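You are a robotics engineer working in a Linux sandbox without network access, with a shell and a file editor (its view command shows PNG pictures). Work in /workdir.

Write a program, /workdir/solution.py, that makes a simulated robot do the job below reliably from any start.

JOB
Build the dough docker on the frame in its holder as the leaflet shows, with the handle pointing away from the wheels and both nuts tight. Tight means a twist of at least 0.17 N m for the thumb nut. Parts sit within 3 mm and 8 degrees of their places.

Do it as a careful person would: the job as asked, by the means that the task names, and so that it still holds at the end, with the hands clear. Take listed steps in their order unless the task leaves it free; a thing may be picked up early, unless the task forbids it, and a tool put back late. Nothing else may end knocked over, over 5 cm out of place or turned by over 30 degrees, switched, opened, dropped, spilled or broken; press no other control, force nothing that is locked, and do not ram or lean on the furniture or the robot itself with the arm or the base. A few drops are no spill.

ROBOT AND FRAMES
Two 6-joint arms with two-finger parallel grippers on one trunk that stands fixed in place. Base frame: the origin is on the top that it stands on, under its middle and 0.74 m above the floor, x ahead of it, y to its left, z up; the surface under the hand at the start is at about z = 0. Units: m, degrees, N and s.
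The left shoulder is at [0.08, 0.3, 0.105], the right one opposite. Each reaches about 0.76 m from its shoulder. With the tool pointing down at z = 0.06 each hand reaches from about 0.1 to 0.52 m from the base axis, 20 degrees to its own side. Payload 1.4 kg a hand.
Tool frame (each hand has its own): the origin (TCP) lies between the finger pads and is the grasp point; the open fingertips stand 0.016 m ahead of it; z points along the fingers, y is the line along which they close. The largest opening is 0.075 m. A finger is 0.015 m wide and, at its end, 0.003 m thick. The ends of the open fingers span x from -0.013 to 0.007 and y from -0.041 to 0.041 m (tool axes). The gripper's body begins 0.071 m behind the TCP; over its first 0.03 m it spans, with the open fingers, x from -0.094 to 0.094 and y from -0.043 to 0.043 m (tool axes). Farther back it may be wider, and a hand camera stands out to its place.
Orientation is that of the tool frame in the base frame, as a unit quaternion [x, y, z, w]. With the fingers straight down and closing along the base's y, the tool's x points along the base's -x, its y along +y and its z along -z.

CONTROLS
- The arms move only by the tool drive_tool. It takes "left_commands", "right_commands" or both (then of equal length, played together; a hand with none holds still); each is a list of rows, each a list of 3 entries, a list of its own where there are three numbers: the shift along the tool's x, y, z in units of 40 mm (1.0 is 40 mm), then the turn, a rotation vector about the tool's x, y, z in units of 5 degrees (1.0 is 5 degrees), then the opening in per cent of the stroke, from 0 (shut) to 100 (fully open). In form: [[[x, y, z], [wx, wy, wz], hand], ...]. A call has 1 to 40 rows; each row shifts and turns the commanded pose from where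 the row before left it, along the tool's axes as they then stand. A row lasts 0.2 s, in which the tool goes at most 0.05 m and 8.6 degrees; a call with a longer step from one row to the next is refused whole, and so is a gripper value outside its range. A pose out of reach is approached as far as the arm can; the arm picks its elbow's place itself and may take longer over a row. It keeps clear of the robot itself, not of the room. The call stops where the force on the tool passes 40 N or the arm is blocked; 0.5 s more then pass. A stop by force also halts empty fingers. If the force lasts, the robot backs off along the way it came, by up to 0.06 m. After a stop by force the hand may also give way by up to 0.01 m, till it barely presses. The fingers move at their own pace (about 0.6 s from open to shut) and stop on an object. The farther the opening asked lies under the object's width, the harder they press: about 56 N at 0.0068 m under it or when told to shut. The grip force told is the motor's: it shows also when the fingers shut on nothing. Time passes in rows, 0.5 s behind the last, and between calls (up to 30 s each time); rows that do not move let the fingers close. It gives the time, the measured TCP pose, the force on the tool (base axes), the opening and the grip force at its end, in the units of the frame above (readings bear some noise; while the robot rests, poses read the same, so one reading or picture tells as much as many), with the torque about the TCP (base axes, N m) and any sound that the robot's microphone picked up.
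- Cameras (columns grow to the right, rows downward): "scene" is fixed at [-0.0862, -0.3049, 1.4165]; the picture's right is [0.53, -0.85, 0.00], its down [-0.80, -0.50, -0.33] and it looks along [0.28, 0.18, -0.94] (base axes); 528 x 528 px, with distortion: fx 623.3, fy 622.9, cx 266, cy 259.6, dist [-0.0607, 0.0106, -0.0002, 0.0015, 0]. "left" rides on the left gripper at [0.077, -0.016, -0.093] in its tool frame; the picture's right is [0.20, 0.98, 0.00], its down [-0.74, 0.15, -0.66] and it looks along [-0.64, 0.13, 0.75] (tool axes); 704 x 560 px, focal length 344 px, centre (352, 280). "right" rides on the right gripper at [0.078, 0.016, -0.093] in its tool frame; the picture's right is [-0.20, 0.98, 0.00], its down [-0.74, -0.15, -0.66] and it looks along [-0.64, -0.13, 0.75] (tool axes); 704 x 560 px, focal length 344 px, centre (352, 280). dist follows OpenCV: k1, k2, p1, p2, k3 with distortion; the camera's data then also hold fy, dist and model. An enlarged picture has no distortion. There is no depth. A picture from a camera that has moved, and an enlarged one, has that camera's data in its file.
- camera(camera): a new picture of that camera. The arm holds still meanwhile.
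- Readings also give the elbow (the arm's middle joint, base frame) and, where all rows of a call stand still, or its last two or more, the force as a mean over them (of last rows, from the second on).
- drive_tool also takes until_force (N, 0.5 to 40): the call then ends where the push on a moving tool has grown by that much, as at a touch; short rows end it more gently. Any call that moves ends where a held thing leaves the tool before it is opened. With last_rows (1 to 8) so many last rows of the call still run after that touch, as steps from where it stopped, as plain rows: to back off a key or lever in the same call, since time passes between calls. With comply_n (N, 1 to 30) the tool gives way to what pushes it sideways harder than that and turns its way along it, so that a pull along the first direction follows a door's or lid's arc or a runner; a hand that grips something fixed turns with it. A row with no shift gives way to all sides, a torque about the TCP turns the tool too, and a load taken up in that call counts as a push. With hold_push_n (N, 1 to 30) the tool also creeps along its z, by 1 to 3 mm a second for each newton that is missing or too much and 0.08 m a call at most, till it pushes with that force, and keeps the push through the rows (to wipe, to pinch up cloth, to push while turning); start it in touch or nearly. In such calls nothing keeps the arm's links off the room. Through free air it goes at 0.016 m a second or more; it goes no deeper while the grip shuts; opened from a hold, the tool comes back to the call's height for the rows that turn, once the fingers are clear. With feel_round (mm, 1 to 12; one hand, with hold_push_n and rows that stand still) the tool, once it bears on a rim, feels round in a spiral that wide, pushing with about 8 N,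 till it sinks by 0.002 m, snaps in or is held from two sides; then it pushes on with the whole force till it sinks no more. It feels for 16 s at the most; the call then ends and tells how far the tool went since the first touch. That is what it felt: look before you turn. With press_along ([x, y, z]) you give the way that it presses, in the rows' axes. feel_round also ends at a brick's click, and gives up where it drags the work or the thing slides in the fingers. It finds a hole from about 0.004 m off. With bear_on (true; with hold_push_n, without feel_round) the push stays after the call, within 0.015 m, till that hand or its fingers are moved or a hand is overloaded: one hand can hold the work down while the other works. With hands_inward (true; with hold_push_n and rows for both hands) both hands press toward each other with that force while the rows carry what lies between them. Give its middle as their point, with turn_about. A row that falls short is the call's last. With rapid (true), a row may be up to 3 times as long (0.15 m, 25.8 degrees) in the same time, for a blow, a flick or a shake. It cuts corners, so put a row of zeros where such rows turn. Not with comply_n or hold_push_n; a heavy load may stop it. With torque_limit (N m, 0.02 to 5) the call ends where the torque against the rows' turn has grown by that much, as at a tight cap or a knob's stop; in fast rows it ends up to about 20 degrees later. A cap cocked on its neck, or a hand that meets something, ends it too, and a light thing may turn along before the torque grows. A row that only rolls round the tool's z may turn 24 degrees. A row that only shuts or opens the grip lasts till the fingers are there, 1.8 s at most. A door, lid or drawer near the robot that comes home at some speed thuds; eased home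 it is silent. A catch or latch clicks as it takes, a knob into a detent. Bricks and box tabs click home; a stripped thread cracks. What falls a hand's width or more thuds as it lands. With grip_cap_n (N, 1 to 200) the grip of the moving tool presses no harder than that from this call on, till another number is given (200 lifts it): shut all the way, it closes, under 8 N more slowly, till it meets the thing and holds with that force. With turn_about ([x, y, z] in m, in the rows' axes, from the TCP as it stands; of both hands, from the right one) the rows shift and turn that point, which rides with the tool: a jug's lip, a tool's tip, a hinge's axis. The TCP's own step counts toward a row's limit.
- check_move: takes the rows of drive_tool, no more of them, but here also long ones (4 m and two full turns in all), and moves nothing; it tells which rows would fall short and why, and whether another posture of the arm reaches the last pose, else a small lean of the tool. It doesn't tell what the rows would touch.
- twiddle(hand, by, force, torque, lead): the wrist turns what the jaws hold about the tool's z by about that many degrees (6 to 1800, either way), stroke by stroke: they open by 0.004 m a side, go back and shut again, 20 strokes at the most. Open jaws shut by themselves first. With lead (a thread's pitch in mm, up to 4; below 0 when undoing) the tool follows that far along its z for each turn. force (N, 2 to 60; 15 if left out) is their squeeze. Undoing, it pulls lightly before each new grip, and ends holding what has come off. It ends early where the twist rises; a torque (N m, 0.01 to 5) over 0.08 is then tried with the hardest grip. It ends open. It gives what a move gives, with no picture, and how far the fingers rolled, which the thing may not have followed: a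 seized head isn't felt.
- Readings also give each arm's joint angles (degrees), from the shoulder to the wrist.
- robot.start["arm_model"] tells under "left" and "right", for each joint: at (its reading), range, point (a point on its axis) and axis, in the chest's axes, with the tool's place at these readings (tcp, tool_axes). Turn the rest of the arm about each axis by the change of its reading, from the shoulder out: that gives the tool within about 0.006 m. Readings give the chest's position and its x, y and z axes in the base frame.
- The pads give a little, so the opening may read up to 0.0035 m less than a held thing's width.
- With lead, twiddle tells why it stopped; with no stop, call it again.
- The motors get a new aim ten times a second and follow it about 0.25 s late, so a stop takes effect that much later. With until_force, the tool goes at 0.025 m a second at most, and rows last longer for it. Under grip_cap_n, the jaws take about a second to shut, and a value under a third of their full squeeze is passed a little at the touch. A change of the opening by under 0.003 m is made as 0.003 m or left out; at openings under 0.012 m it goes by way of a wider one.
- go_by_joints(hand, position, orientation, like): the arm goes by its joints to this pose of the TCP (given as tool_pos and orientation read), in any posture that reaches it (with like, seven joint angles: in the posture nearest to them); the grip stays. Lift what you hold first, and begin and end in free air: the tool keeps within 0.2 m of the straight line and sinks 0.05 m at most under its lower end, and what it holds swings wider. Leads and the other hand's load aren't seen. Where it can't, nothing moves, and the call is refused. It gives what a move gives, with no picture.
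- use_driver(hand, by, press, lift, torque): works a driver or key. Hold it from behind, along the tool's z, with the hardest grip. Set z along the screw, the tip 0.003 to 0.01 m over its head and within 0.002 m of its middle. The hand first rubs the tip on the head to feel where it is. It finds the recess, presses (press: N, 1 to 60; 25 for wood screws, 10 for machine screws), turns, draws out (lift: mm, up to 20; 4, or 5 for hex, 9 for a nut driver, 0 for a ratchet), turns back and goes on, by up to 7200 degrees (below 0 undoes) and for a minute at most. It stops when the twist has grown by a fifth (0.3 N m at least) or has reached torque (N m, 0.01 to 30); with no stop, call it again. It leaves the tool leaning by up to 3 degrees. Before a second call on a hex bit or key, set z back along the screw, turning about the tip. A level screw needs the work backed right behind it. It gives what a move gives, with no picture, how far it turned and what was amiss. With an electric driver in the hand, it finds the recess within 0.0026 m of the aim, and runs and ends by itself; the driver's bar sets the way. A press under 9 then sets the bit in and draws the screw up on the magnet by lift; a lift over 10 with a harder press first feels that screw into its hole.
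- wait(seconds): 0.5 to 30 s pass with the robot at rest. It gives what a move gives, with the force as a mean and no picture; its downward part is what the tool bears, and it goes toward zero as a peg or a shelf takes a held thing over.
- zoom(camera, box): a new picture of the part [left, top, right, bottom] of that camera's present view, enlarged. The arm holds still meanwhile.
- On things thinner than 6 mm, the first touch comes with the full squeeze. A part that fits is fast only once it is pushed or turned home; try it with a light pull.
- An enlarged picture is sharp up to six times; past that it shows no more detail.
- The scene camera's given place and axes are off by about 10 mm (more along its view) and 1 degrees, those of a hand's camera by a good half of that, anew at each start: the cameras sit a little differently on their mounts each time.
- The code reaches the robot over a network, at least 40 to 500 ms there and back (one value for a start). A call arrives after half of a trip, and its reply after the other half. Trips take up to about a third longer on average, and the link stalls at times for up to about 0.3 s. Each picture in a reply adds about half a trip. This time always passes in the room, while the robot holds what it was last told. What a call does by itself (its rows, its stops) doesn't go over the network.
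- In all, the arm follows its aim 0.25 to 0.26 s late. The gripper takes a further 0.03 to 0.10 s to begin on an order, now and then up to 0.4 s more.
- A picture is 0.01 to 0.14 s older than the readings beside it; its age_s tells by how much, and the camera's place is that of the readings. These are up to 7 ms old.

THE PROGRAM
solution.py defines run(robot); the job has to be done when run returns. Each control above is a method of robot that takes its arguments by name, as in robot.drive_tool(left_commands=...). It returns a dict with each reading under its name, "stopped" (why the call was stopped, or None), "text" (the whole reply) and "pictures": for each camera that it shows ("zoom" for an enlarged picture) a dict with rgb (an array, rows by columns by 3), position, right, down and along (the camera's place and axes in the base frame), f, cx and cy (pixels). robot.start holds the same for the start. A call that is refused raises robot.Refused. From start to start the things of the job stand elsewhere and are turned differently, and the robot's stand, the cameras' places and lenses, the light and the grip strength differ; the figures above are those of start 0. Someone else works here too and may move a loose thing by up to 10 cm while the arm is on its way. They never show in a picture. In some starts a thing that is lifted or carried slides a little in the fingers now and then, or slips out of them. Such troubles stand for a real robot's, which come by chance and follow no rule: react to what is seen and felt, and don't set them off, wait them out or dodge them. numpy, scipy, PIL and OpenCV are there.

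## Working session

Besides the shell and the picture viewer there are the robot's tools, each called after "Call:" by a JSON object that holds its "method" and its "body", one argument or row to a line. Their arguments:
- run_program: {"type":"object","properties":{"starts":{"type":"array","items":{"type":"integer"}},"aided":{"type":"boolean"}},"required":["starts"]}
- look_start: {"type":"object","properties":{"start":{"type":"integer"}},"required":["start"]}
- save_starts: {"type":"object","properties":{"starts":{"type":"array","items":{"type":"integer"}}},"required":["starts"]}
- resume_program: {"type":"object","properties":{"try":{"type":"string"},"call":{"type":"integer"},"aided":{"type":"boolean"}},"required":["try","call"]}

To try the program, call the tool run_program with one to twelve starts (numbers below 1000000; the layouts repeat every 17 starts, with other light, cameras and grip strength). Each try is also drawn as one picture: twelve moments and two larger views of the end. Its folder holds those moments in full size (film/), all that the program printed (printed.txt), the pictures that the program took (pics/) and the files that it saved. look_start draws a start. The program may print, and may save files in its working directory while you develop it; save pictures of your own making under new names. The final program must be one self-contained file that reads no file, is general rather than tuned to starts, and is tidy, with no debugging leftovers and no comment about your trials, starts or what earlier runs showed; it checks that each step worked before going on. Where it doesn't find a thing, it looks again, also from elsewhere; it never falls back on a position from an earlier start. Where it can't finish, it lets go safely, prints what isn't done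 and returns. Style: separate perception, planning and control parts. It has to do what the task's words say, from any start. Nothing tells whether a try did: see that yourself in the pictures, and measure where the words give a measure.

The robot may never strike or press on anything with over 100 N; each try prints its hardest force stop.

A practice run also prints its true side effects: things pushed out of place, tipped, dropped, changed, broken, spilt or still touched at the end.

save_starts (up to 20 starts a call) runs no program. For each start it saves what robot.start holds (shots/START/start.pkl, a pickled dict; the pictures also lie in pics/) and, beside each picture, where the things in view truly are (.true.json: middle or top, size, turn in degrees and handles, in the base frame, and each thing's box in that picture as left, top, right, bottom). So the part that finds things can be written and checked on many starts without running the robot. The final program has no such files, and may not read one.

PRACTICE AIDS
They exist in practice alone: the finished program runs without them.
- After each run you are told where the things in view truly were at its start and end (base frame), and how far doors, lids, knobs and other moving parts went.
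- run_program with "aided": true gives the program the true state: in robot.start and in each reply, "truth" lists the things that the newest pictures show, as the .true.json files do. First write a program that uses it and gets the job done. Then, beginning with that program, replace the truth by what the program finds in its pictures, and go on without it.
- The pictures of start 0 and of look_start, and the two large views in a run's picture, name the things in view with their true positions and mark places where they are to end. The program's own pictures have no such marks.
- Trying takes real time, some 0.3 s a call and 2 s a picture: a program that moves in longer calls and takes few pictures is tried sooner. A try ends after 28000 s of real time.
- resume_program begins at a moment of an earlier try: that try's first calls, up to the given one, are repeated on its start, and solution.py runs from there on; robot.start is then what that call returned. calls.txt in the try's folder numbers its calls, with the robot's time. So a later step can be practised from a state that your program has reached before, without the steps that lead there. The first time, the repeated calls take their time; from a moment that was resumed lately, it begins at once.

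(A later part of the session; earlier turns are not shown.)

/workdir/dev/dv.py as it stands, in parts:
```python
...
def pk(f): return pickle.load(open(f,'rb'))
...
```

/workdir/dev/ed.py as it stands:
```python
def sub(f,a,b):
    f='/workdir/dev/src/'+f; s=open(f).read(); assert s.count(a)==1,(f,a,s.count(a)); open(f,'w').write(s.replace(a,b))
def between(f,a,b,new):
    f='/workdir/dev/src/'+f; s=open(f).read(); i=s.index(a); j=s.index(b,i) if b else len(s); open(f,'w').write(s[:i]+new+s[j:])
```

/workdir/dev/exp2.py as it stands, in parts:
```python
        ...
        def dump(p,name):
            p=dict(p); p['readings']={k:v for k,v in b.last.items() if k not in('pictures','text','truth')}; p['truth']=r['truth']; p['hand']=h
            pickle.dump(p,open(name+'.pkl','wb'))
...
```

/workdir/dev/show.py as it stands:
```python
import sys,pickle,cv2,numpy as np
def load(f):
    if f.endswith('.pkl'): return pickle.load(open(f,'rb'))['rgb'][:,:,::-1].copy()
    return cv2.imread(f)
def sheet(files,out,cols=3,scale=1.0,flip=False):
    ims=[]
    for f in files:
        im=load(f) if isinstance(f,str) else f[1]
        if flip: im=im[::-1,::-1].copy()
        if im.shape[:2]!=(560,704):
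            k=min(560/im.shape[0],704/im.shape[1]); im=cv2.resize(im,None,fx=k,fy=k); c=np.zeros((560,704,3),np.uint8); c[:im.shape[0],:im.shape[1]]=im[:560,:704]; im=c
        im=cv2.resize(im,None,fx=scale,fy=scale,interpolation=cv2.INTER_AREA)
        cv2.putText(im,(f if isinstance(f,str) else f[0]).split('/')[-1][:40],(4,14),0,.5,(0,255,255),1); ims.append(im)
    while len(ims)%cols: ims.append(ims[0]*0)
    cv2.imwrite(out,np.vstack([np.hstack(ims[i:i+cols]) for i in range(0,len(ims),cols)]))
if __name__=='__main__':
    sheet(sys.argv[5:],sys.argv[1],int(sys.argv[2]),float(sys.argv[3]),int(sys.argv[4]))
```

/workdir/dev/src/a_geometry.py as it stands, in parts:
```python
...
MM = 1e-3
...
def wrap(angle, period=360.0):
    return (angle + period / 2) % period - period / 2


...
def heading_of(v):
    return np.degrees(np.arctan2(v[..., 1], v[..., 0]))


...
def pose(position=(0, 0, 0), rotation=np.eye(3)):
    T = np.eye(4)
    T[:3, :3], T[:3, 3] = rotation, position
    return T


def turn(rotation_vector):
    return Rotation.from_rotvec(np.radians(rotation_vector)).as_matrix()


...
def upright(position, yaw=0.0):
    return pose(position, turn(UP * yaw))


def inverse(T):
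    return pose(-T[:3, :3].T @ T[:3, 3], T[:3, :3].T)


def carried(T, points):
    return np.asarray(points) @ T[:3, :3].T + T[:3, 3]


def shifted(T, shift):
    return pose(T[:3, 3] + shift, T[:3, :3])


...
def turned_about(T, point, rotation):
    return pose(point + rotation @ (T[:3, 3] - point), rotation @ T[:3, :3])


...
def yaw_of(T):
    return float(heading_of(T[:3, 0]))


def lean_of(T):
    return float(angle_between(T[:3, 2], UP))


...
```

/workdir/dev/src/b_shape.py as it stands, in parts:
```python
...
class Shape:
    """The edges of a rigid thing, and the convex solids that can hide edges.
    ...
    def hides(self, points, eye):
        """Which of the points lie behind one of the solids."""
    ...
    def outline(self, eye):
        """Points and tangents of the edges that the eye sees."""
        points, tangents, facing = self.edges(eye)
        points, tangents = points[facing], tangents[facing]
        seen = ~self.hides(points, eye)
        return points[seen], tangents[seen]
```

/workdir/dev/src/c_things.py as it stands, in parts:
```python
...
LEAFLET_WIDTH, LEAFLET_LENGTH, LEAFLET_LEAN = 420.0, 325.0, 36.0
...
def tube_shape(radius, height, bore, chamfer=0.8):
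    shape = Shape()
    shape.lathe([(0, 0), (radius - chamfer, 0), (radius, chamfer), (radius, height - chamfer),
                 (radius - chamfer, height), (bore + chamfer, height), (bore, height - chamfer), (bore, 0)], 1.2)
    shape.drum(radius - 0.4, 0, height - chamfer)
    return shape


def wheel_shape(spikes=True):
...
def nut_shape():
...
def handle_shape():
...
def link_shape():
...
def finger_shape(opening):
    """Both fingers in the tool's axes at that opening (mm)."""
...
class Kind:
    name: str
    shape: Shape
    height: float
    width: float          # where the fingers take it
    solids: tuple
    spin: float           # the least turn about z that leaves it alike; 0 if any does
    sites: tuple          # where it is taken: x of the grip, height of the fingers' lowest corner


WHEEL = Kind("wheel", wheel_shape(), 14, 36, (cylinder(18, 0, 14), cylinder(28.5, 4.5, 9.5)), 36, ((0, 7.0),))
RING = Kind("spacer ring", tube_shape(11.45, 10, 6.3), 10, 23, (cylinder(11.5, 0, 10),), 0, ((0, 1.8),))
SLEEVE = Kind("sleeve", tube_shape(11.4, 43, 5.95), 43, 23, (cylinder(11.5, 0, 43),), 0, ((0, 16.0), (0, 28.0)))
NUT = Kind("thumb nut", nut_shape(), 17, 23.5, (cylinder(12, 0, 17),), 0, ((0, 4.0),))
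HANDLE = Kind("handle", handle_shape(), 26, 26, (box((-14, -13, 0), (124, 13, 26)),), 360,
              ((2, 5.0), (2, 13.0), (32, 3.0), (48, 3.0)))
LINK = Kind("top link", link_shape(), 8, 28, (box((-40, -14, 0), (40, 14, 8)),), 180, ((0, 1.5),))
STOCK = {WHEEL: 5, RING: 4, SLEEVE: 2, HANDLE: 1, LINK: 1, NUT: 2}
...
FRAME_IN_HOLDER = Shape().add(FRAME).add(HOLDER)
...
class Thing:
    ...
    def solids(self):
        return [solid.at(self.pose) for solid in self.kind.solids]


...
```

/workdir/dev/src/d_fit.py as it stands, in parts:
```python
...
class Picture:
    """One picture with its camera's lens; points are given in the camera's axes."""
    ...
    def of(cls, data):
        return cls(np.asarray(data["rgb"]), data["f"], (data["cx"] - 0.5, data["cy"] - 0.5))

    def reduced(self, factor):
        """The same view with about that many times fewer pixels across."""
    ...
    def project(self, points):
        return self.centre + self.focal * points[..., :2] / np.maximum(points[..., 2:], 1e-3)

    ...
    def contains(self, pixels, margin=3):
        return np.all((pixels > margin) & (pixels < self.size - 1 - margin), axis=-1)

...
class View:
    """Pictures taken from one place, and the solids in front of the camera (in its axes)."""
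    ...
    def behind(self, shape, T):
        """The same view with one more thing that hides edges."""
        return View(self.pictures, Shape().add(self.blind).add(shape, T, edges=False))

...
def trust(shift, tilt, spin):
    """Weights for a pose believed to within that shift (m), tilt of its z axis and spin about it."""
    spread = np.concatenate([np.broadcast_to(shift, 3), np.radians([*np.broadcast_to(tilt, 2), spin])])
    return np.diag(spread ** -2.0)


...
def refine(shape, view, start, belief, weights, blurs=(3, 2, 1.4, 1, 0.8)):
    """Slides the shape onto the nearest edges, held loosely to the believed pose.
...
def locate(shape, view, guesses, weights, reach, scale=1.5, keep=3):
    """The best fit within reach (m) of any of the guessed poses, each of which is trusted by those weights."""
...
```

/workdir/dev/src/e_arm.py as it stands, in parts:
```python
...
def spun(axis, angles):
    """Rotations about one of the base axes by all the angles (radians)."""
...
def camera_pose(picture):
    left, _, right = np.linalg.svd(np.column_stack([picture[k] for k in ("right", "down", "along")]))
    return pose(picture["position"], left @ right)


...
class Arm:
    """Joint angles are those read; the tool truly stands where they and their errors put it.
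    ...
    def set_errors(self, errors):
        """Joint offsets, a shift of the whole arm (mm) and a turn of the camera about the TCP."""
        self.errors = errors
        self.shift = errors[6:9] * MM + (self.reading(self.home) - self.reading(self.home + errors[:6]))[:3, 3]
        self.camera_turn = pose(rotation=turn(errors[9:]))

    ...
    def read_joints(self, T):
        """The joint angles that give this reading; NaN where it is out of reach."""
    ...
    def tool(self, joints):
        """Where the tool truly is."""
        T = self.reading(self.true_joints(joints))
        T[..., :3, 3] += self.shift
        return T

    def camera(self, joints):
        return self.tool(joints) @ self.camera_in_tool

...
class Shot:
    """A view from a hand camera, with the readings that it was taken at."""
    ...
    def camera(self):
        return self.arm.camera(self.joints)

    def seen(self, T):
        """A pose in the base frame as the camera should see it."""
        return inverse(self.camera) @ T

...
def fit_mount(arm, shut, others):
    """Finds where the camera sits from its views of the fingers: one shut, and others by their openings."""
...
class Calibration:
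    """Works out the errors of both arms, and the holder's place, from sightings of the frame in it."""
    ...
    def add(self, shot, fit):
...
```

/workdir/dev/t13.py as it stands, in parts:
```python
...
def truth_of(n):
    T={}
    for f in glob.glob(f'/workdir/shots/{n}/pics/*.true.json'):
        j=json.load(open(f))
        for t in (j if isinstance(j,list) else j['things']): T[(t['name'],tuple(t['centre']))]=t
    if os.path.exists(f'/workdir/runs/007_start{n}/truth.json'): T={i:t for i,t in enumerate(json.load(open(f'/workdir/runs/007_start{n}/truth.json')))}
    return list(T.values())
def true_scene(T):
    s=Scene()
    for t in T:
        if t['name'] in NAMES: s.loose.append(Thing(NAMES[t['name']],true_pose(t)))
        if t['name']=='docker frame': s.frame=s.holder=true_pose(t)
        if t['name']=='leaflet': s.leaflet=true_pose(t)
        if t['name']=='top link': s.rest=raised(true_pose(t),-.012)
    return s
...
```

View /tmp/s.png

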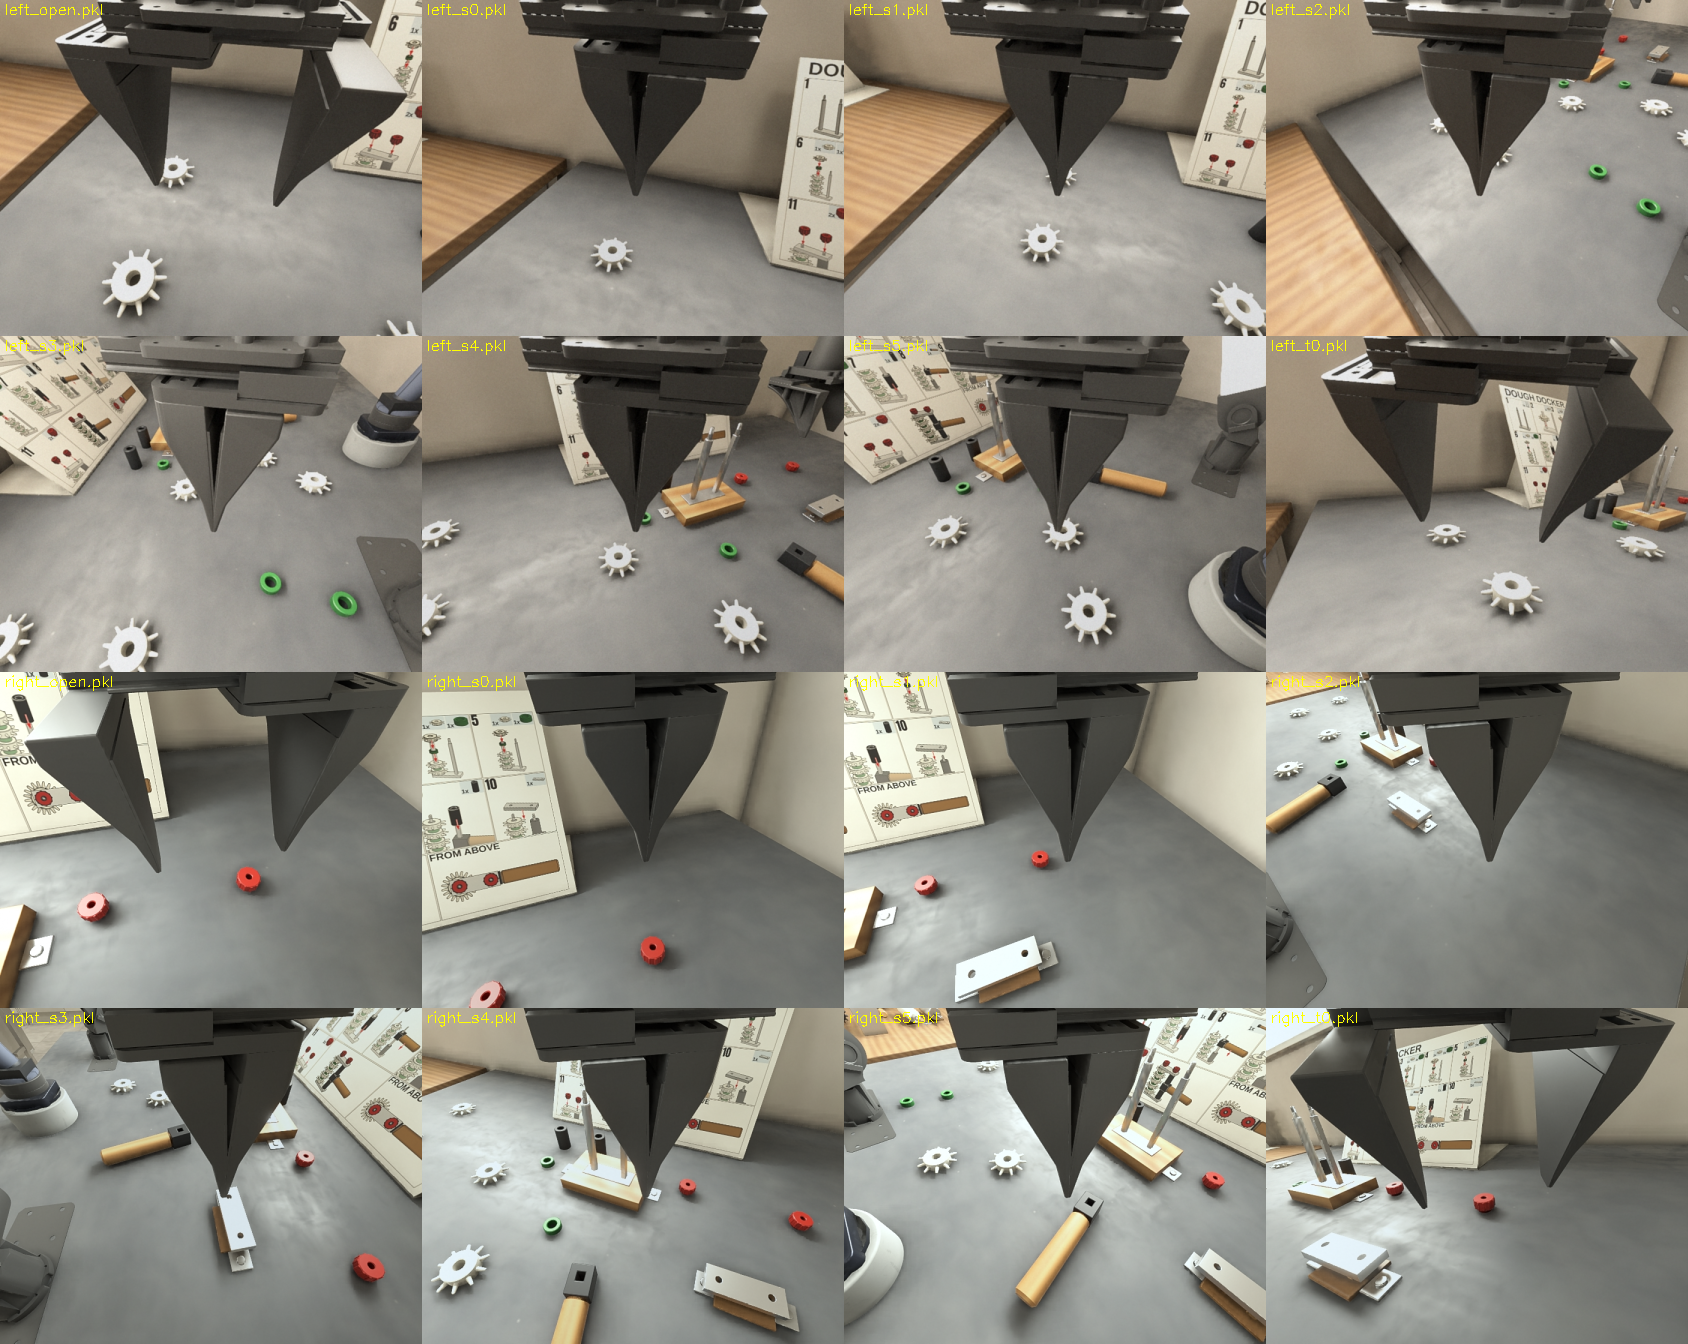

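```bash
cd /workdir/dev; python show.py /tmp/s.png 4 0.6 1 ../runs/007_start{0,5,7,9,11,13,14,15,16}/right_s5.pkl ../runs/007_start{0,5,7,9,11,13,16}/right_s1.pkl; cat exp2.py | sed -n 1,45p; cat t10.py
```

```text
import json, cv2
def run(robot):
    sys.stdout=open('log.txt','w',buffering=1)
    b=Bot(robot)
    allt={}
    def snap(h,name,P=None,k=3):
        r=robot.camera(camera=h); p=dict(r['pictures'][h])
        for t in r['truth']: allt[(t['name'],tuple(t['centre']))]=t
        def dump(p,name):
            p=dict(p); p['readings']={k:v for k,v in b.last.items() if k not in('pictures','text','truth')}; p['truth']=r['truth']; p['hand']=h
            pickle.dump(p,open(name+'.pkl','wb'))
        dump(p,name)
        if P is not None:
            d=np.array(P)-p['position']; z=d@p['along']
            u,v=p['cx']+p['f']*(d@p['right'])/z,p['cy']+p['f']*(d@p['down'])/z
            w,hh=704/k/2,560/k/2; u=np.clip(u,w,704-w); v=np.clip(v,hh,560-hh)
            dump(robot.zoom(camera=h,box=[int(u-w),int(v-hh),int(u+w),int(v+hh)])['pictures']['zoom'],name+'_z')
    def go(h,p,yaw,tilt):
        R=tool_rot(yaw,tilt)
        if not ok(h,p,R,3): print('skip',h,p,yaw,tilt); return False
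        b.joints(h,p,R,fix=False); return True
    for h,s in (('left',1),('right',-1)):
        b.grip(h,100); snap(h,h+'_open',b.pose(h)[0],2.4)
        b.grip(h,40); snap(h,h+'_half',b.pose(h)[0],2.4)
        b.grip(h,0); snap(h,h+'_shut',b.pose(h)[0],2.4)
        for i,(x,y,z,yaw,tilt) in enumerate([(.40,.33,.17,3,20),(.30,.33,.17,5,5),(.24,.48,.15,-55,0),(.27,.30,.15,-95,0),(.27,.15,.17,-35,5),(.17,.12,.15,-65,0)]):
            if go(h,[x,y*s,z],yaw*s,tilt): snap(h,f'{h}_s{i}')
        go(h,[.25,.40*s,.22],25*s,30)
    F=[t for t in allt.values() if t['name']=='docker frame'][0]; c=np.array(F['centre'])
    for h,s in (('left',1),('right',-1)):
        az=np.degrees(np.arctan2(c[1]-.3*s,c[0]-.06)); u=np.array([np.cos(np.radians(az)),np.sin(np.radians(az)),0])
        go(h,np.array([.06,.3*s,.23])+u*.27,az,30)
        b.grip(h,40)
        for i,(back,z,dy,tilt) in enumerate([(.12,.19,0,20),(.07,.195,0,35),(0.02,.195,0,42),(0.02,.195,45,45),(0.02,.195,-45,45),(0.04,.2,0,55)]):
            p=c-u*back; p[2]=z
            if go(h,p,az+dy,tilt): snap(h,f'{h}_f{i}',c+[0,0,.03],2)
        go(h,np.array([.06,.3*s,.23])+u*.27,az,30)
        b.grip(h,100)
        go(h,[.33,.36*s,.2],10*s,30)
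        for i,(x,y,z,yaw,tilt) in enumerate([(.33,.40,.09,-40,30),(.50,.42,.09,-25,38),(.36,.3,.09,45,35)]):
            if go(h,[x,y*s,z],yaw*s,tilt): snap(h,f'{h}_t{i}')
        go(h,[.25,.40*s,.22],25*s,30)
    json.dump(list(allt.values()),open('truth.json','w'))
from t4 import *
from t1 import RUNS as R6
import t2
def handle(x0,x1,hy,h,q,c,wr,end,wc,wn,rd):
    s=Shape(); s.block((-x0,-hy,0),(x1,hy,h),1.2,rd)
    for k in range(4):
        o=direction(90.*k); t=np.cross(UP,o)
        s.line(o*(q+c)-t*q+UP*h,o*(q+c)+t*q+UP*h,UP,UP,.8); s.line(o*q-t*q+UP*(h-c),o*q+t*q+UP*(h-c),UP-o,-o,.8)
    a=Shape(); a.lathe([(wr-wn,x1),(wr,x1+wn),(wr,end-wc),(wr-wc,end),(0,end)],2); a.drum(wr-.3,x1+wn,end-wc)
    return s.add(a,pose((0,0,h/2e3),turn(np.array([0,90.,0]))))
def nut(r,h,b,ci,co,cr,ch,rib,rt):
    s=Shape(); s.lathe([(0,0),(cr,0),(cr,ch),(rt,ch),(rt,ch+1)],1); s.lathe([(r,h-co-1),(r,h-co),(r-co,h),(b+ci,h),(b,h-ci),(b,0)],.8); s.drum(r,ch,h-co)
    s.rod((0,0,ch+1),(0,0,h-1.5),rib,rib,.8)
    return s
def go(name,build,dims,free,sets,W,yaws=(0,),reach=25):
    obs=[]
    for files in sets:
        D=[pk(f) for f in files]; pics=[Picture.of(d) for d in D]; C=campose(D[0])
        C=turned_about(C,toolpose(D[0],'right')[:3,3],turn(np.array([2,5.3,-1.])))
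        f=t2.locate(build(**dims),pics,inverse(C)@W,reach,yaws); print(files[0],round(f.support,2))
        if f.support>.45: obs.append([pics,f.pose])
    d=calib(build,dims,free,obs,(4,3,2,1.5,1,1,.8,.8)*2); print(name,{k:round(float(v),2) for k,v in d.items()},[round(support_of(build(**d),*o).support,2) for o in obs])
    return [(name,overlay(globals(),o[0][-1],[(build(**d),o[1])],2,20)) for o in obs[:2]]
if __name__=='__main__':
    ims=go('handle',handle,dict(x0=13,x1=16,hy=13,h=26,q=4.3,c=.8,wr=12.5,end=125,wc=2.3,wn=2.3,rd=1),['x0','x1','q','c','wr','end','wn','wc','rd'],[[r+'/link.pkl',r+'/handle_z.pkl'] for r in R6],upright((.413,-.1915,0),98))
    ims+=go('nut',nut,dict(r=11.3,h=17,b=2.8,ci=.8,co=.6,cr=7.5,ch=4.5,rib=11.8,rt=11.5),['b','ci','co','cr','ch','rib','r','rt'],[[r+'/nut_z.pkl'] for r in R6],upright((.501,-.296,0),165))
    ims+=go('link',t2.link,dict(gap=52,hx=40,hy=14,h=8,b=3.5,rx=28,ry=16,rz=12),['hx','hy','h','b','rx','ry','rz'],[[r+'/link_z.pkl'] for r in R6],upright((.345,-.22,.012),-90))
    sheet(ims,'/tmp/a.png',3,.9,1)
```

View /tmp/s.png

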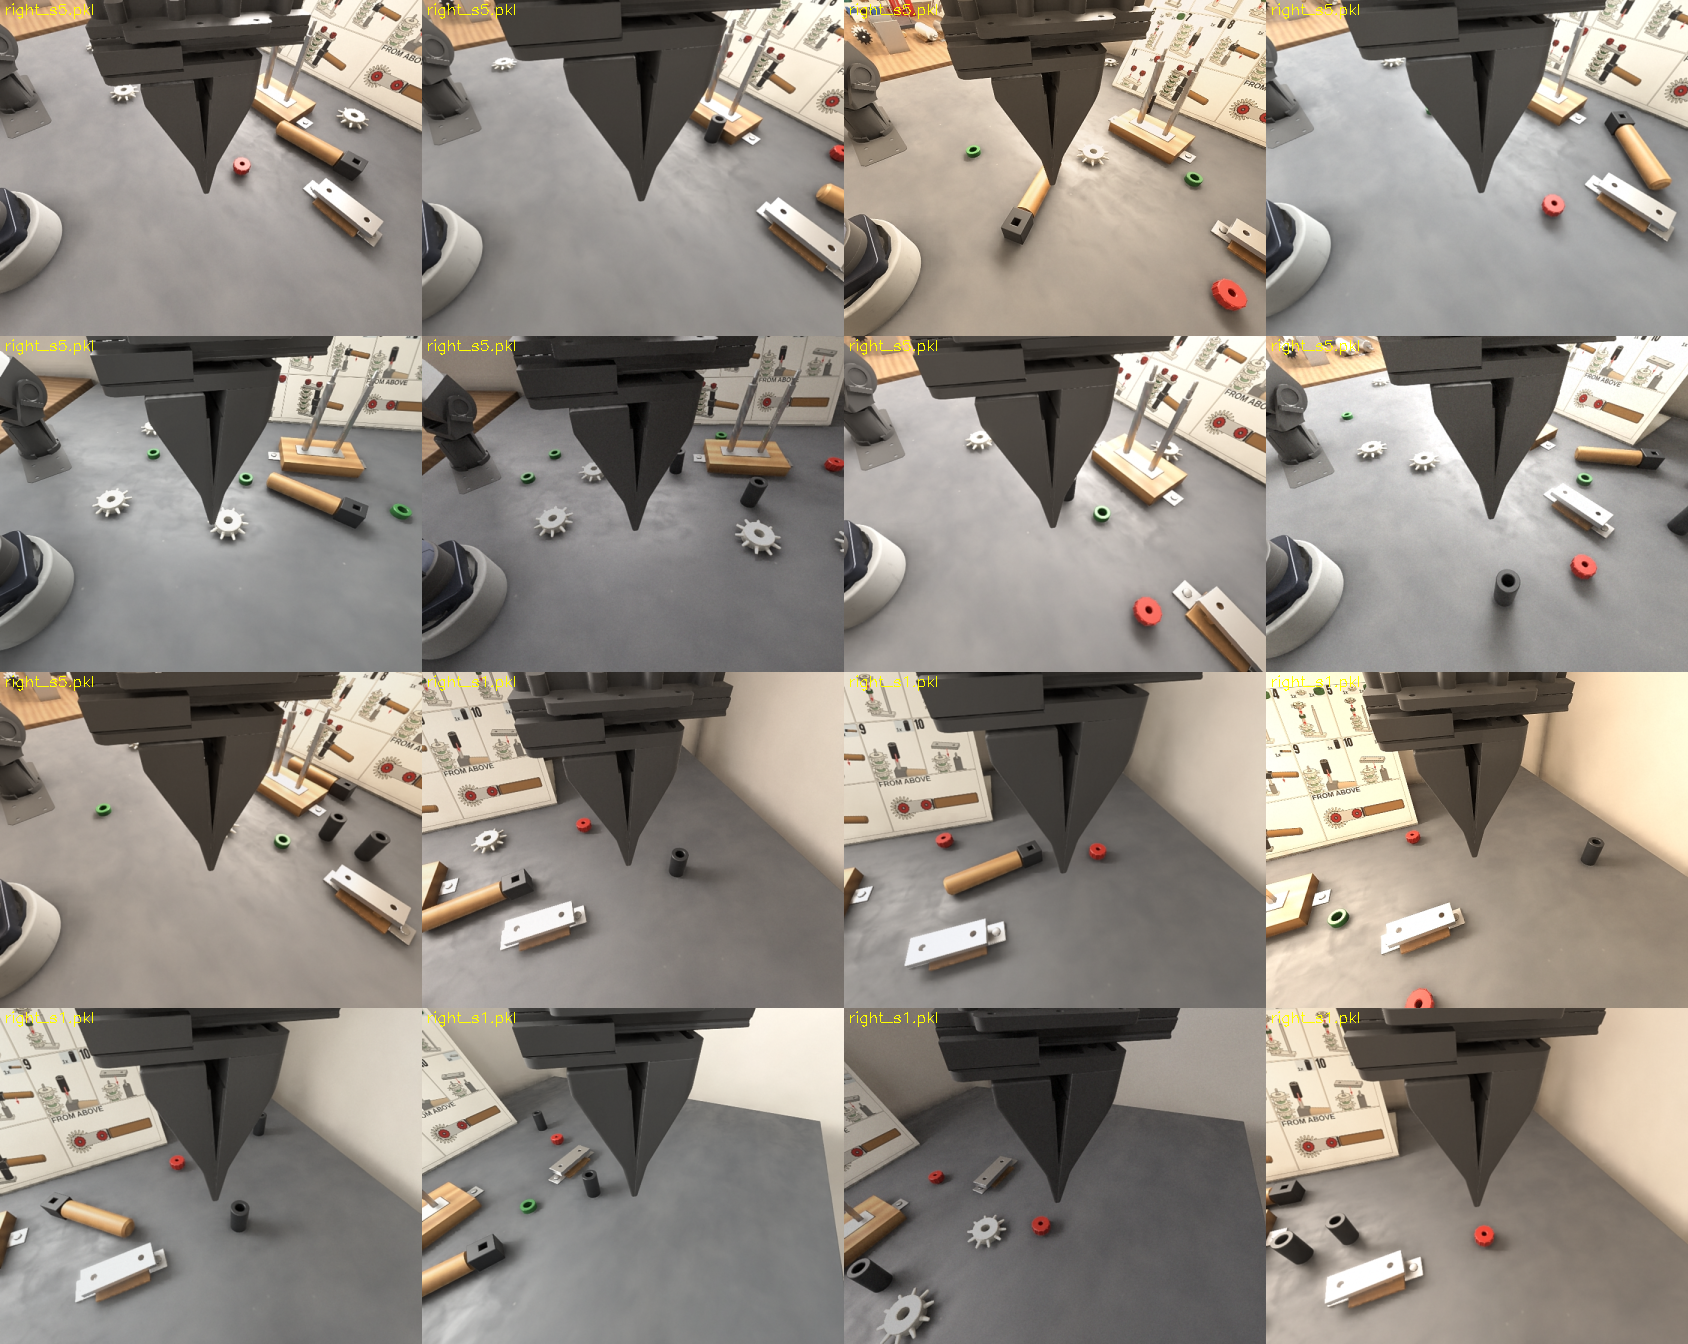

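```bash
cd /workdir/dev; cat > data7.py <<'EOF'
"""calibrated arms and survey shots of run 007"""
from t13 import *
STARTS=[0,2,5,7,9,11,13,14,15,16]
def shot_of(arm,files):
    D=[pk(f) for f in files]; view=View([Picture.of(d) for d in D])
    joints=arm.read_joints(camera_pose(D[0])@inverse(arm.read_mount))
    return Shot(arm,joints,view.behind(finger_shape(round(D[0]['readings'][arm.side+'_width']/MM)),inverse(arm.camera_in_tool)))
def arms_of(n,calibrated=True):
    r=f'/workdir/runs/007_start{n}/'; st=pk(f'/workdir/shots/{n}/start.pkl'); arms=[Arm(h,st) for h in ('left','right')]
    c=f'/workdir/dev/cache/{n}.pkl'
    if not os.path.exists(c):
        os.makedirs('/workdir/dev/cache',exist_ok=True); cal=Calibration(arms); holder=true_scene(truth_of(n)).holder
        for a in arms:
            V={k:View([Picture.of(pk(r+f'{a.side}_{k}{z}.pkl')) for z in ('_z','')]) for k in ('open','shut')}
            a.mount=inverse(fit_mount(a,V['shut'],{75:V['open']}).pose)
            for i in (0,1,3,4,5):
                f=r+f'{a.side}_f{i}'
                if not os.path.exists(f+'.pkl'): continue
                shot=shot_of(a,[f+'_z.pkl',f+'.pkl'])
                if any(s[0].arm is a for s in cal.sightings): fit=locate(FRAME_IN_HOLDER,shot.view,[shot.seen(holder)],trust(.01,2,2),.008,scale=.8,keep=2)
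                else:
                    g=[shot.seen(turned_about(holder,a.tool(shot.joints)[:3,3],turn([x,y,0]))) for x in range(-6,7,3) for y in range(-6,7,3)]
                    fit=locate(FRAME_IN_HOLDER,View(shot.view.pictures[1:],shot.view.blind),g,trust(.03,5,5),.025,scale=.7,keep=5)
                    fit=refine(FRAME_IN_HOLDER,shot.view,fit.pose,fit.pose,trust(.03,5,5))
                if fit.support>.45: cal.add(shot,fit); holder=cal.holder
        pickle.dump([(a.mount,a.errors) for a in arms]+[cal.holder],open(c,'wb'))
    d=pk(c)
    for a,(m,e) in zip(arms,d):
        a.mount=m
        if calibrated: a.set_errors(e)
    return arms,d[2]
def survey_shots(n,arms,names=('open','s0','s1','s2','s3','s4','s5')):
    out=[]
    for a in arms:
        for k in names:
            f=f'/workdir/runs/007_start{n}/{a.side}_{k}.pkl'
            if os.path.exists(f): s=shot_of(a,[f]); s.name=a.side[0]+k; out.append(s)
    return out
if __name__=='__main__':
    for n in STARTS:
        arms,h=arms_of(n); print(n,[a.errors[3:6] for a in arms],(h-true_scene(truth_of(n)).holder)[:2,3]/MM)
EOF
export OMP_NUM_THREADS=1; time python data7.py
```

```text
0 [array([-2.07,  2.62, -0.47]), array([5.71, 0.5 , 0.87])] [1.13 0.12]
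2 [array([-3.78, -0.21,  0.3 ]), array([ 1.24, -2.39,  3.04])] [ 4.42 -0.44]
5 [array([-2.42,  0.55,  1.51]), array([ 1.54, -1.  , -0.17])] [ 2.19 -1.08]
7 [array([-0.02,  2.11, -1.32]), array([-3.52, -1.42,  3.75])] [ 3.21 -0.96]
9 [array([-0.46, -0.75,  3.73]), array([2.71, 0.41, 4.51])] [1.19 0.54]
11 [array([-3.99,  0.46, -1.31]), array([-1.12,  0.9 , -1.11])] [2.64 0.27]
13 [array([ 2.77,  2.48, -4.6 ]), array([-1.51,  2.63, -0.74])] [ 0.04 -1.26]
14 [array([ 1.04, -0.2 , -0.56]), array([ 3.63, -0.27, -1.31])] [ 0.03 -0.8 ]
15 [array([ 0.75,  2.81, -1.44]), array([-0.95, -0.16,  1.8 ])] [ 0.91 -0.09]
16 [array([-0.15,  0.33,  1.07]), array([ 0.65, -0.31,  1.35])] [ 2.18 -0.08]
real	0m32.968s
user	0m32.169s
sys	0m0.610s
```

```bash
cd /workdir/dev; cat > src/f3_find.py <<'EOF'
# =============================================================================
# Perception: finding things on the table
# =============================================================================
MAP_STEP, MAP_HEIGHT, MAP_RANGE = 4 * MM, 12 * MM, 0.56
MAP_POINTS = np.stack(np.meshgrid(np.arange(0, 0.85, MAP_STEP), np.arange(-0.7, 0.7, MAP_STEP), MAP_HEIGHT),
                      axis=-1)[:, :, 0]


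class TableMap:
    """A wide view laid flat on the table, and how strongly each tint shows there."""

    def __init__(self, shot, cover):
        self.shot, picture, camera = shot, shot.view.pictures[-1], shot.camera
        points = carried(inverse(camera), MAP_POINTS)
        pixels = picture.project(points)
        self.range = np.linalg.norm(points, axis=-1)
        seen = picture.contains(pixels) & (self.range < MAP_RANGE)
        seen[seen] = ~shot.view.blind.hides(points[seen], np.zeros(3))
        seen[seen] = ~cover.hides(MAP_POINTS[seen], camera[:3, 3])
        self.seen = cv2.erode(seen.astype(np.uint8), np.ones((3, 3), np.uint8)) > 0
        colours = cv2.remap(cv2.GaussianBlur(picture.rgb, (0, 0), 1.2), pixels.astype(np.float32), None, cv2.INTER_LINEAR)
        grey = np.median(colours[seen], axis=0) if seen.any() else np.full(3, 128)
        colours[~self.seen] = grey
        red, green, blue = np.moveaxis(np.log((colours + 10.0) / (grey + 10.0)), -1, 0)
        light = np.log((colours[..., 1] + 10.0) / (cv2.medianBlur(colours[..., 1].copy(), 25) + 10.0))
        plain = np.maximum(np.abs(red - green), np.abs(green - blue)) < 0.22
        tints = {"white": light * plain / 0.35, "black": -light * plain / 0.7,
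                 "green": (green - np.maximum(red, blue)) / 0.35,
                 "red": (red - green - 1.5 * np.abs(green - blue)) / 0.6,
                 "wood": np.minimum(2.5 * (red - green), green - blue - 0.3 * (red - green)) / 0.25}
        self.tints = {name: np.clip(1.25 * tint - 0.25, 0, 1).astype(np.float32) for name, tint in tints.items()}
        self.tints["any"] = np.max(list(self.tints.values()), axis=0)

    def spots(self, tint, size):
        """Places where a patch of about that size (mm) has the tint, and how promising each is."""
        blur = 0.3 * size * MM / MAP_STEP
        patch = cv2.GaussianBlur(self.tints[tint], (0, 0), blur) - cv2.GaussianBlur(self.tints[tint], (0, 0), 4 * blur)
        peaks = (patch >= cv2.dilate(patch, np.ones((7, 7), np.uint8))) & (patch > 0.1) & self.seen
        return [(min(strength, 0.4) / far, self.shot, point)
                for strength, far, point in zip(patch[peaks], self.range[peaks], MAP_POINTS[peaks])]


def at_height(eye, point, height):
    """Where the eye's ray through the point has that height."""
    return eye + (point - eye) * (height - eye[2]) / (point[2] - eye[2])


def fit_on_table(kind, shot, spot, lie):
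    """A part that lies in that way (its pose at the origin) round the spot, and how well the view shows it."""
    eye, middle = shot.camera[:3, 3], kind.solids[0].pose[:3, 3]
    height = carried(lie, middle)[2]
    period = kind.spin if lean_of(lie) < 45 or lean_of(lie) > 135 else 360
    guesses = []
    for yaw in np.arange(0, period or 1, min(period / 4, 12) or 1):
        T = upright((0, 0, 0), yaw) @ lie
        guesses.append(shot.seen(shifted(T, at_height(eye, spot, height) - carried(T, middle))))
    view = View(shot.view.pictures[-1:], shot.view.blind)
    fit = locate(kind.shape, view, guesses, trust(12 * MM, 2, 6), (8 + 0.25 * kind.length) * MM, scale=0.8)
    T = shot.camera @ fit.pose
    whole = len(kind.shape.outline(inverse(fit.pose)[:3, 3])[0])
    found = at_height(eye, carried(T, middle), height)
    T = upright((0, 0, 0), heading_of((T[:3, :3] @ lie[:3, :3].T)[:, 0])) @ lie
    return Thing(kind, shifted(T, found - carried(T, middle))), fit.support * min(1, fit.count / (0.8 * whole))
EOF
python - <<'EOF'
from ed import *
sub('c_things.py','''    shape: Shape
    height: float
''','''    shape: Shape
    tint: str
    length: float
    height: float
''')
sub('c_things.py','wheel_shape(), 14, 36,','wheel_shape(), "white", 40, 14, 36,')
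sub('c_things.py','tube_shape(11.45, 10, 6.3), 10,','tube_shape(11.45, 10, 6.3), "green", 23, 10,')
sub('c_things.py','tube_shape(11.4, 43, 5.95), 43,','tube_shape(11.4, 43, 5.95), "black", 30, 43,')
sub('c_things.py','nut_shape(), 17,','nut_shape(), "red", 24, 17,')
sub('c_things.py','handle_shape(), 26,','handle_shape(), "wood", 138, 26,')
sub('c_things.py','link_shape(), 8,','link_shape(), "any", 80, 8,')
EOF
cat > t27.py <<'EOF'
from data7 import *
n=int(sys.argv[1]); arms,holder=arms_of(n); S=survey_shots(n,arms); ims=[]
for s in S:
    t=time.time(); m=TableMap(s,Shape()); T=m.tints
    im=np.dstack([T['white']+T['black']*1,T['white']+T['green']+.6*T['wood'],T['white']+T['red']+T['wood']]).clip(0,1)*215+40*m.seen[...,None]
    ims.append(np.rot90(im.astype(np.uint8),1)[:,::-1].copy()); cv2.putText(ims[-1],s.name,(3,14),0,.5,(0,255,255))
print(time.time()-t)
while len(ims)%4: ims.append(ims[0]*0)
cv2.imwrite('/tmp/s.png',np.vstack([np.hstack(ims[i:i+4]) for i in range(0,len(ims),4)]))
EOF
OMP_NUM_THREADS=1 python t27.py 7
```

```text
0.02142047882080078
```

View /tmp/s.png

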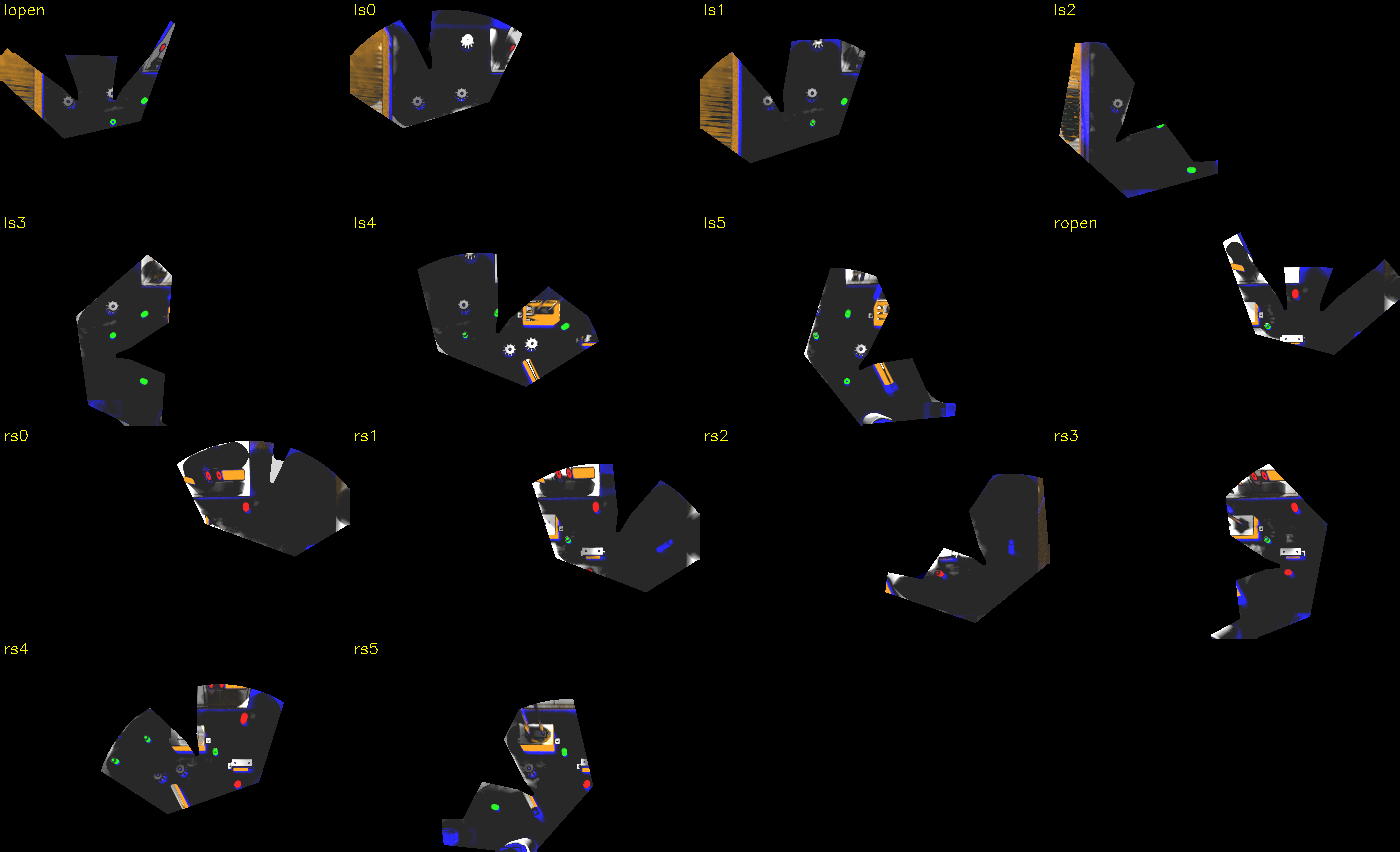

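```bash
cd /workdir/dev; cat >> src/f3_find.py <<'EOF'


def fit_holder(shot, spot, yaws):
    """The frame in its holder, round a spot of wood, from a camera that may be some degrees off."""
    eye, guesses = shot.camera[:3, 3], []
    for x, y in itertools.product((-4, 0, 4), repeat=2):
        camera = turned_about(shot.camera, eye, turn([x, y, 0]))
        middle = at_height(eye, carried(camera @ inverse(shot.camera), spot), MAP_HEIGHT)
        guesses += [inverse(camera) @ upright(middle * (1, 1, 0), yaw) for yaw in yaws]
    view, loose = View(shot.view.pictures[-1:], shot.view.blind), trust(0.03, 5, 8)
    fit = locate(FRAME_IN_HOLDER, view, guesses, loose, 0.04, scale=0.4, keep=5)
    return max((refine(FRAME_IN_HOLDER, shot.view, T, T, loose) for T in (fit.pose, fit.pose @ upright((0, 0, 0), 180))),
               key=lambda fit: fit.evidence)


def find_leaflet(shots):
    """The leaflet's pose: the middle of its lower edge, with x pointing away. It is lighter than what lies round it."""
    lean = np.radians(LEAFLET_LEAN)
    slope, side = np.array([np.sin(lean), 0, np.cos(lean)]), np.array([0.0, 1.0, 0.0])
    border = [(side * y, slope) for y in np.linspace(-0.47, 0.47, 14) * LEAFLET_WIDTH]
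    border += [(side * end * LEAFLET_WIDTH / 2 + slope * up, -end * side)
               for end in (-1, 1) for up in np.linspace(0.05, 0.7, 8) * LEAFLET_LENGTH]
    border, inward = np.moveaxis(np.array(border), 1, 0)
    lights = []
    for shot in shots:
        picture = shot.view.pictures[-1].reduced(2)
        light = np.log(cv2.morphologyEx(picture.rgb[..., 1], cv2.MORPH_CLOSE, np.ones((5, 5), np.uint8)) + np.float32(10))
        rays = picture.rays(np.moveaxis(np.indices(light.shape)[::-1, ::4, ::4], 0, -1))
        hidden = shot.view.blind.hides(rays.reshape(-1, 3), np.zeros(3)).reshape(rays.shape[:2]).astype(np.uint8)
        light[cv2.resize(cv2.dilate(hidden, np.ones((3, 3), np.uint8)), light.shape[::-1]) > 0] = np.nan
        lights.append((inverse(shot.camera), picture, light))

    def score(places, margin):
        local = np.vstack([border + margin * inward, border - margin * inward]) * MM
        points = local @ spun(2, -np.radians(places[:, 2])) + (places * (1, 1, 0))[:, None]
        total = np.zeros(len(places))
        for camera, picture, light in lights:
            pixels = picture.project(carried(camera, points)).astype(np.float32)
            inside, outside = np.split(cv2.remap(light, pixels, None, cv2.INTER_NEAREST, borderValue=np.nan), 2, axis=1)
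            total += np.nansum(np.clip(inside - outside, -0.3, 0.3), axis=1)
        return total

    places = np.array(list(itertools.product(np.arange(0.3, 0.8, 0.025), np.arange(-0.45, 0.46, 0.03), range(-72, 73, 8))))
    step = np.array([0.025, 0.03, 8])
    for margin in (22, 14, 9, 6):
        scores = score(places, margin)
        best = places[np.argsort(-scores)[:12]]
        step /= 2
        places = np.unique((best[:, None] + step * np.array(list(itertools.product((-1, 0, 1), repeat=3)))).reshape(-1, 3), axis=0)
    return upright(best[0] * (1, 1, 0), best[0, 2]), scores.max()
EOF
cat > t28.py <<'EOF'
from data7 import *
for n in STARTS:
    tr=true_scene(truth_of(n)); arms,holder=arms_of(n,False); S=survey_shots(n,arms); t=time.time()
    spots=sorted([x for s in S for x in TableMap(s,Shape()).spots('wood',80)],key=lambda x:-x[0])
    print('start',n,len(spots))
    for sc,s,p in spots[:7]:
        t=time.time(); f=fit_holder(s,p,range(0,180,15)); T=s.camera@f.pose
        print('   %.2f'%sc,s.name,p[:2],'sup %.2f n %d'%(f.support,f.count),(T-tr.holder)[:3,3]/MM,'yaw %.0f lean %.0f'%(wrap(yaw_of(T)-yaw_of(tr.holder)),lean_of(T)),'%.1fs'%(time.time()-t))
    for cal in (False,True):
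        arms,holder=arms_of(n,cal); S=survey_shots(n,arms); t=time.time(); L,sc=find_leaflet(S)
        print('  leaflet',(inverse(tr.leaflet)@L)[:2,3]/MM,round(wrap(yaw_of(L)-yaw_of(tr.leaflet)),1),round(sc,1),'%.1fs'%(time.time()-t))
EOF
OMP_NUM_THREADS=1 python t28.py
```

```text
start 0 22
   1.08 ropen [ 0.41 -0.14] sup 0.27 n 317 [ -33.   -137.39   28.42] yaw -178 lean 15 0.9s
   1.06 ls4 [0.41 0.01] sup 0.72 n 424 [ -9.28  -4.81 -12.46] yaw -1 lean 4 0.8s
   1.02 rs1 [ 0.42 -0.13] sup 0.21 n 445 [ -41.28 -143.72   41.91] yaw -171 lean 11 0.8s
   1.01 rs5 [ 0.42 -0.07] sup 0.30 n 689 [ 36.12 -46.85 -35.65] yaw -179 lean 7 0.9s
   1.01 ls5 [0.4  0.04] sup 0.76 n 302 [ -9.98   4.67 -19.09] yaw -0 lean 4 0.8s
   0.99 ls4 [ 0.41 -0.05] sup 0.72 n 424 [ -9.24  -4.85 -12.51] yaw -1 lean 4 0.7s
   0.98 lopen [0.52 0.58] sup 0.06 n 108 [103.06 523.62  47.22] yaw 144 lean 12 0.7s
  leaflet [30.38 -8.5 ] 13.0 9.7 0.4s
  leaflet [ 2.25 -1.  ] -1.0 20.3 0.4s
start 2 33
   1.25 rs5 [ 0.16 -0.11] sup 0.17 n 668 [-186.57  -23.54    3.5 ] yaw -17 lean 9 0.8s
   1.11 rs3 [ 0.17 -0.11] sup 0.28 n 435 [-202.35  -30.35  -17.74] yaw 107 lean 14 0.6s
   1.09 ls4 [ 0.38 -0.  ] sup 0.75 n 558 [ -4.28  11.35 -13.3 ] yaw -1 lean 2 0.8s
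   1.08 ls5 [ 0.18 -0.1 ] sup 0.37 n 279 [-200.02  -97.24  -22.31] yaw 106 lean 17 0.9s
   1.05 lopen [0.49 0.56] sup 0.12 n 352 [115.72 571.31  36.42] yaw 52 lean 9 0.7s
   1.02 ls5 [0.39 0.01] sup 0.32 n 397 [ 0.1  71.25 -4.52] yaw -7 lean 2 0.8s
   0.98 rs0 [ 0.62 -0.18] sup 0.29 n 751 [203.89 -86.24  35.56] yaw 107 lean 9 0.8s
  leaflet [0.27 8.93] 6.0 16.2 0.4s
  leaflet [ 6.25 -6.18] 0.0 27.2 0.4s
start 5 25
   1.68 ropen [ 0.44 -0.26] sup 0.39 n 372 [   1.85 -240.01   38.93] yaw 102 lean 12 0.7s
   1.54 rs0 [ 0.44 -0.26] sup 0.18 n 748 [   9.82 -281.89   23.88] yaw -85 lean 2 0.7s
   1.29 rs3 [ 0.44 -0.26] sup 0.23 n 649 [  33.45 -252.45  -46.02] yaw 11 lean 7 0.8s
   1.24 rs1 [ 0.44 -0.26] sup 0.21 n 494 [   3.73 -284.16   27.66] yaw -85 lean 8 0.7s
   1.18 rs4 [ 0.43 -0.25] sup 0.32 n 624 [   9.77 -239.     14.19] yaw 82 lean 6 0.7s
   1.06 ls4 [ 0.42 -0.  ] sup 0.22 n 343 [-17.52  -9.46 -16.71] yaw 162 lean 4 0.8s
   1.01 ls5 [0.42 0.04] sup 0.70 n 293 [-1.09 13.22 -7.84] yaw -179 lean 2 0.8s
  leaflet [9.54 0.97] 5.0 17.1 0.4s
  leaflet [ 6.55 -2.89] 1.0 23.3 0.3s
start 7 35
   1.14 ls5 [ 0.19 -0.04] sup 0.29 n 197 [-173.11    2.92  -19.64] yaw -58 lean 23 0.6s
   0.97 rs0 [ 0.61 -0.22] sup 0.48 n 782 [ 177.75 -216.06  -23.72] yaw -83 lean 8 0.7s
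   0.96 rs5 [ 0.4  -0.09] sup 0.69 n 703 [ -1.75   4.95 -14.86] yaw 5 lean 3 0.9s
   0.93 ls5 [ 0.42 -0.02] sup 0.36 n 181 [-57.38  33.47  35.72] yaw -104 lean 19 0.7s
   0.90 ls4 [ 0.42 -0.11] sup 0.72 n 461 [-10.21 -15.07   3.03] yaw -2 lean 3 0.7s
   0.89 ls4 [ 0.21 -0.03] sup 0.24 n 415 [-240.12  -13.72   -5.27] yaw -63 lean 11 0.8s
   0.82 lopen [0.52 0.54] sup 0.36 n 120 [135.7  579.6   -3.11] yaw -41 lean 16 0.7sTraceback (most recent call last):
  File "/workdir/dev/t28.py", line 11, in <module>
    print('  leaflet',(inverse(tr.leaflet)@L)[:2,3]/MM,round(wrap(yaw_of(L)-yaw_of(tr.leaflet)),1),round(sc,1),'%.1fs'%(time.time()-t))
                       ~~~~~~~^^^^^^^^^^^^
  File "/workdir/dev/src/a_geometry.py", line 61, in inverse
    return pose(-T[:3, :3].T @ T[:3, 3], T[:3, :3].T)
                 ~^^^^^^^^
TypeError: 'NoneType' object is not subscriptable
```

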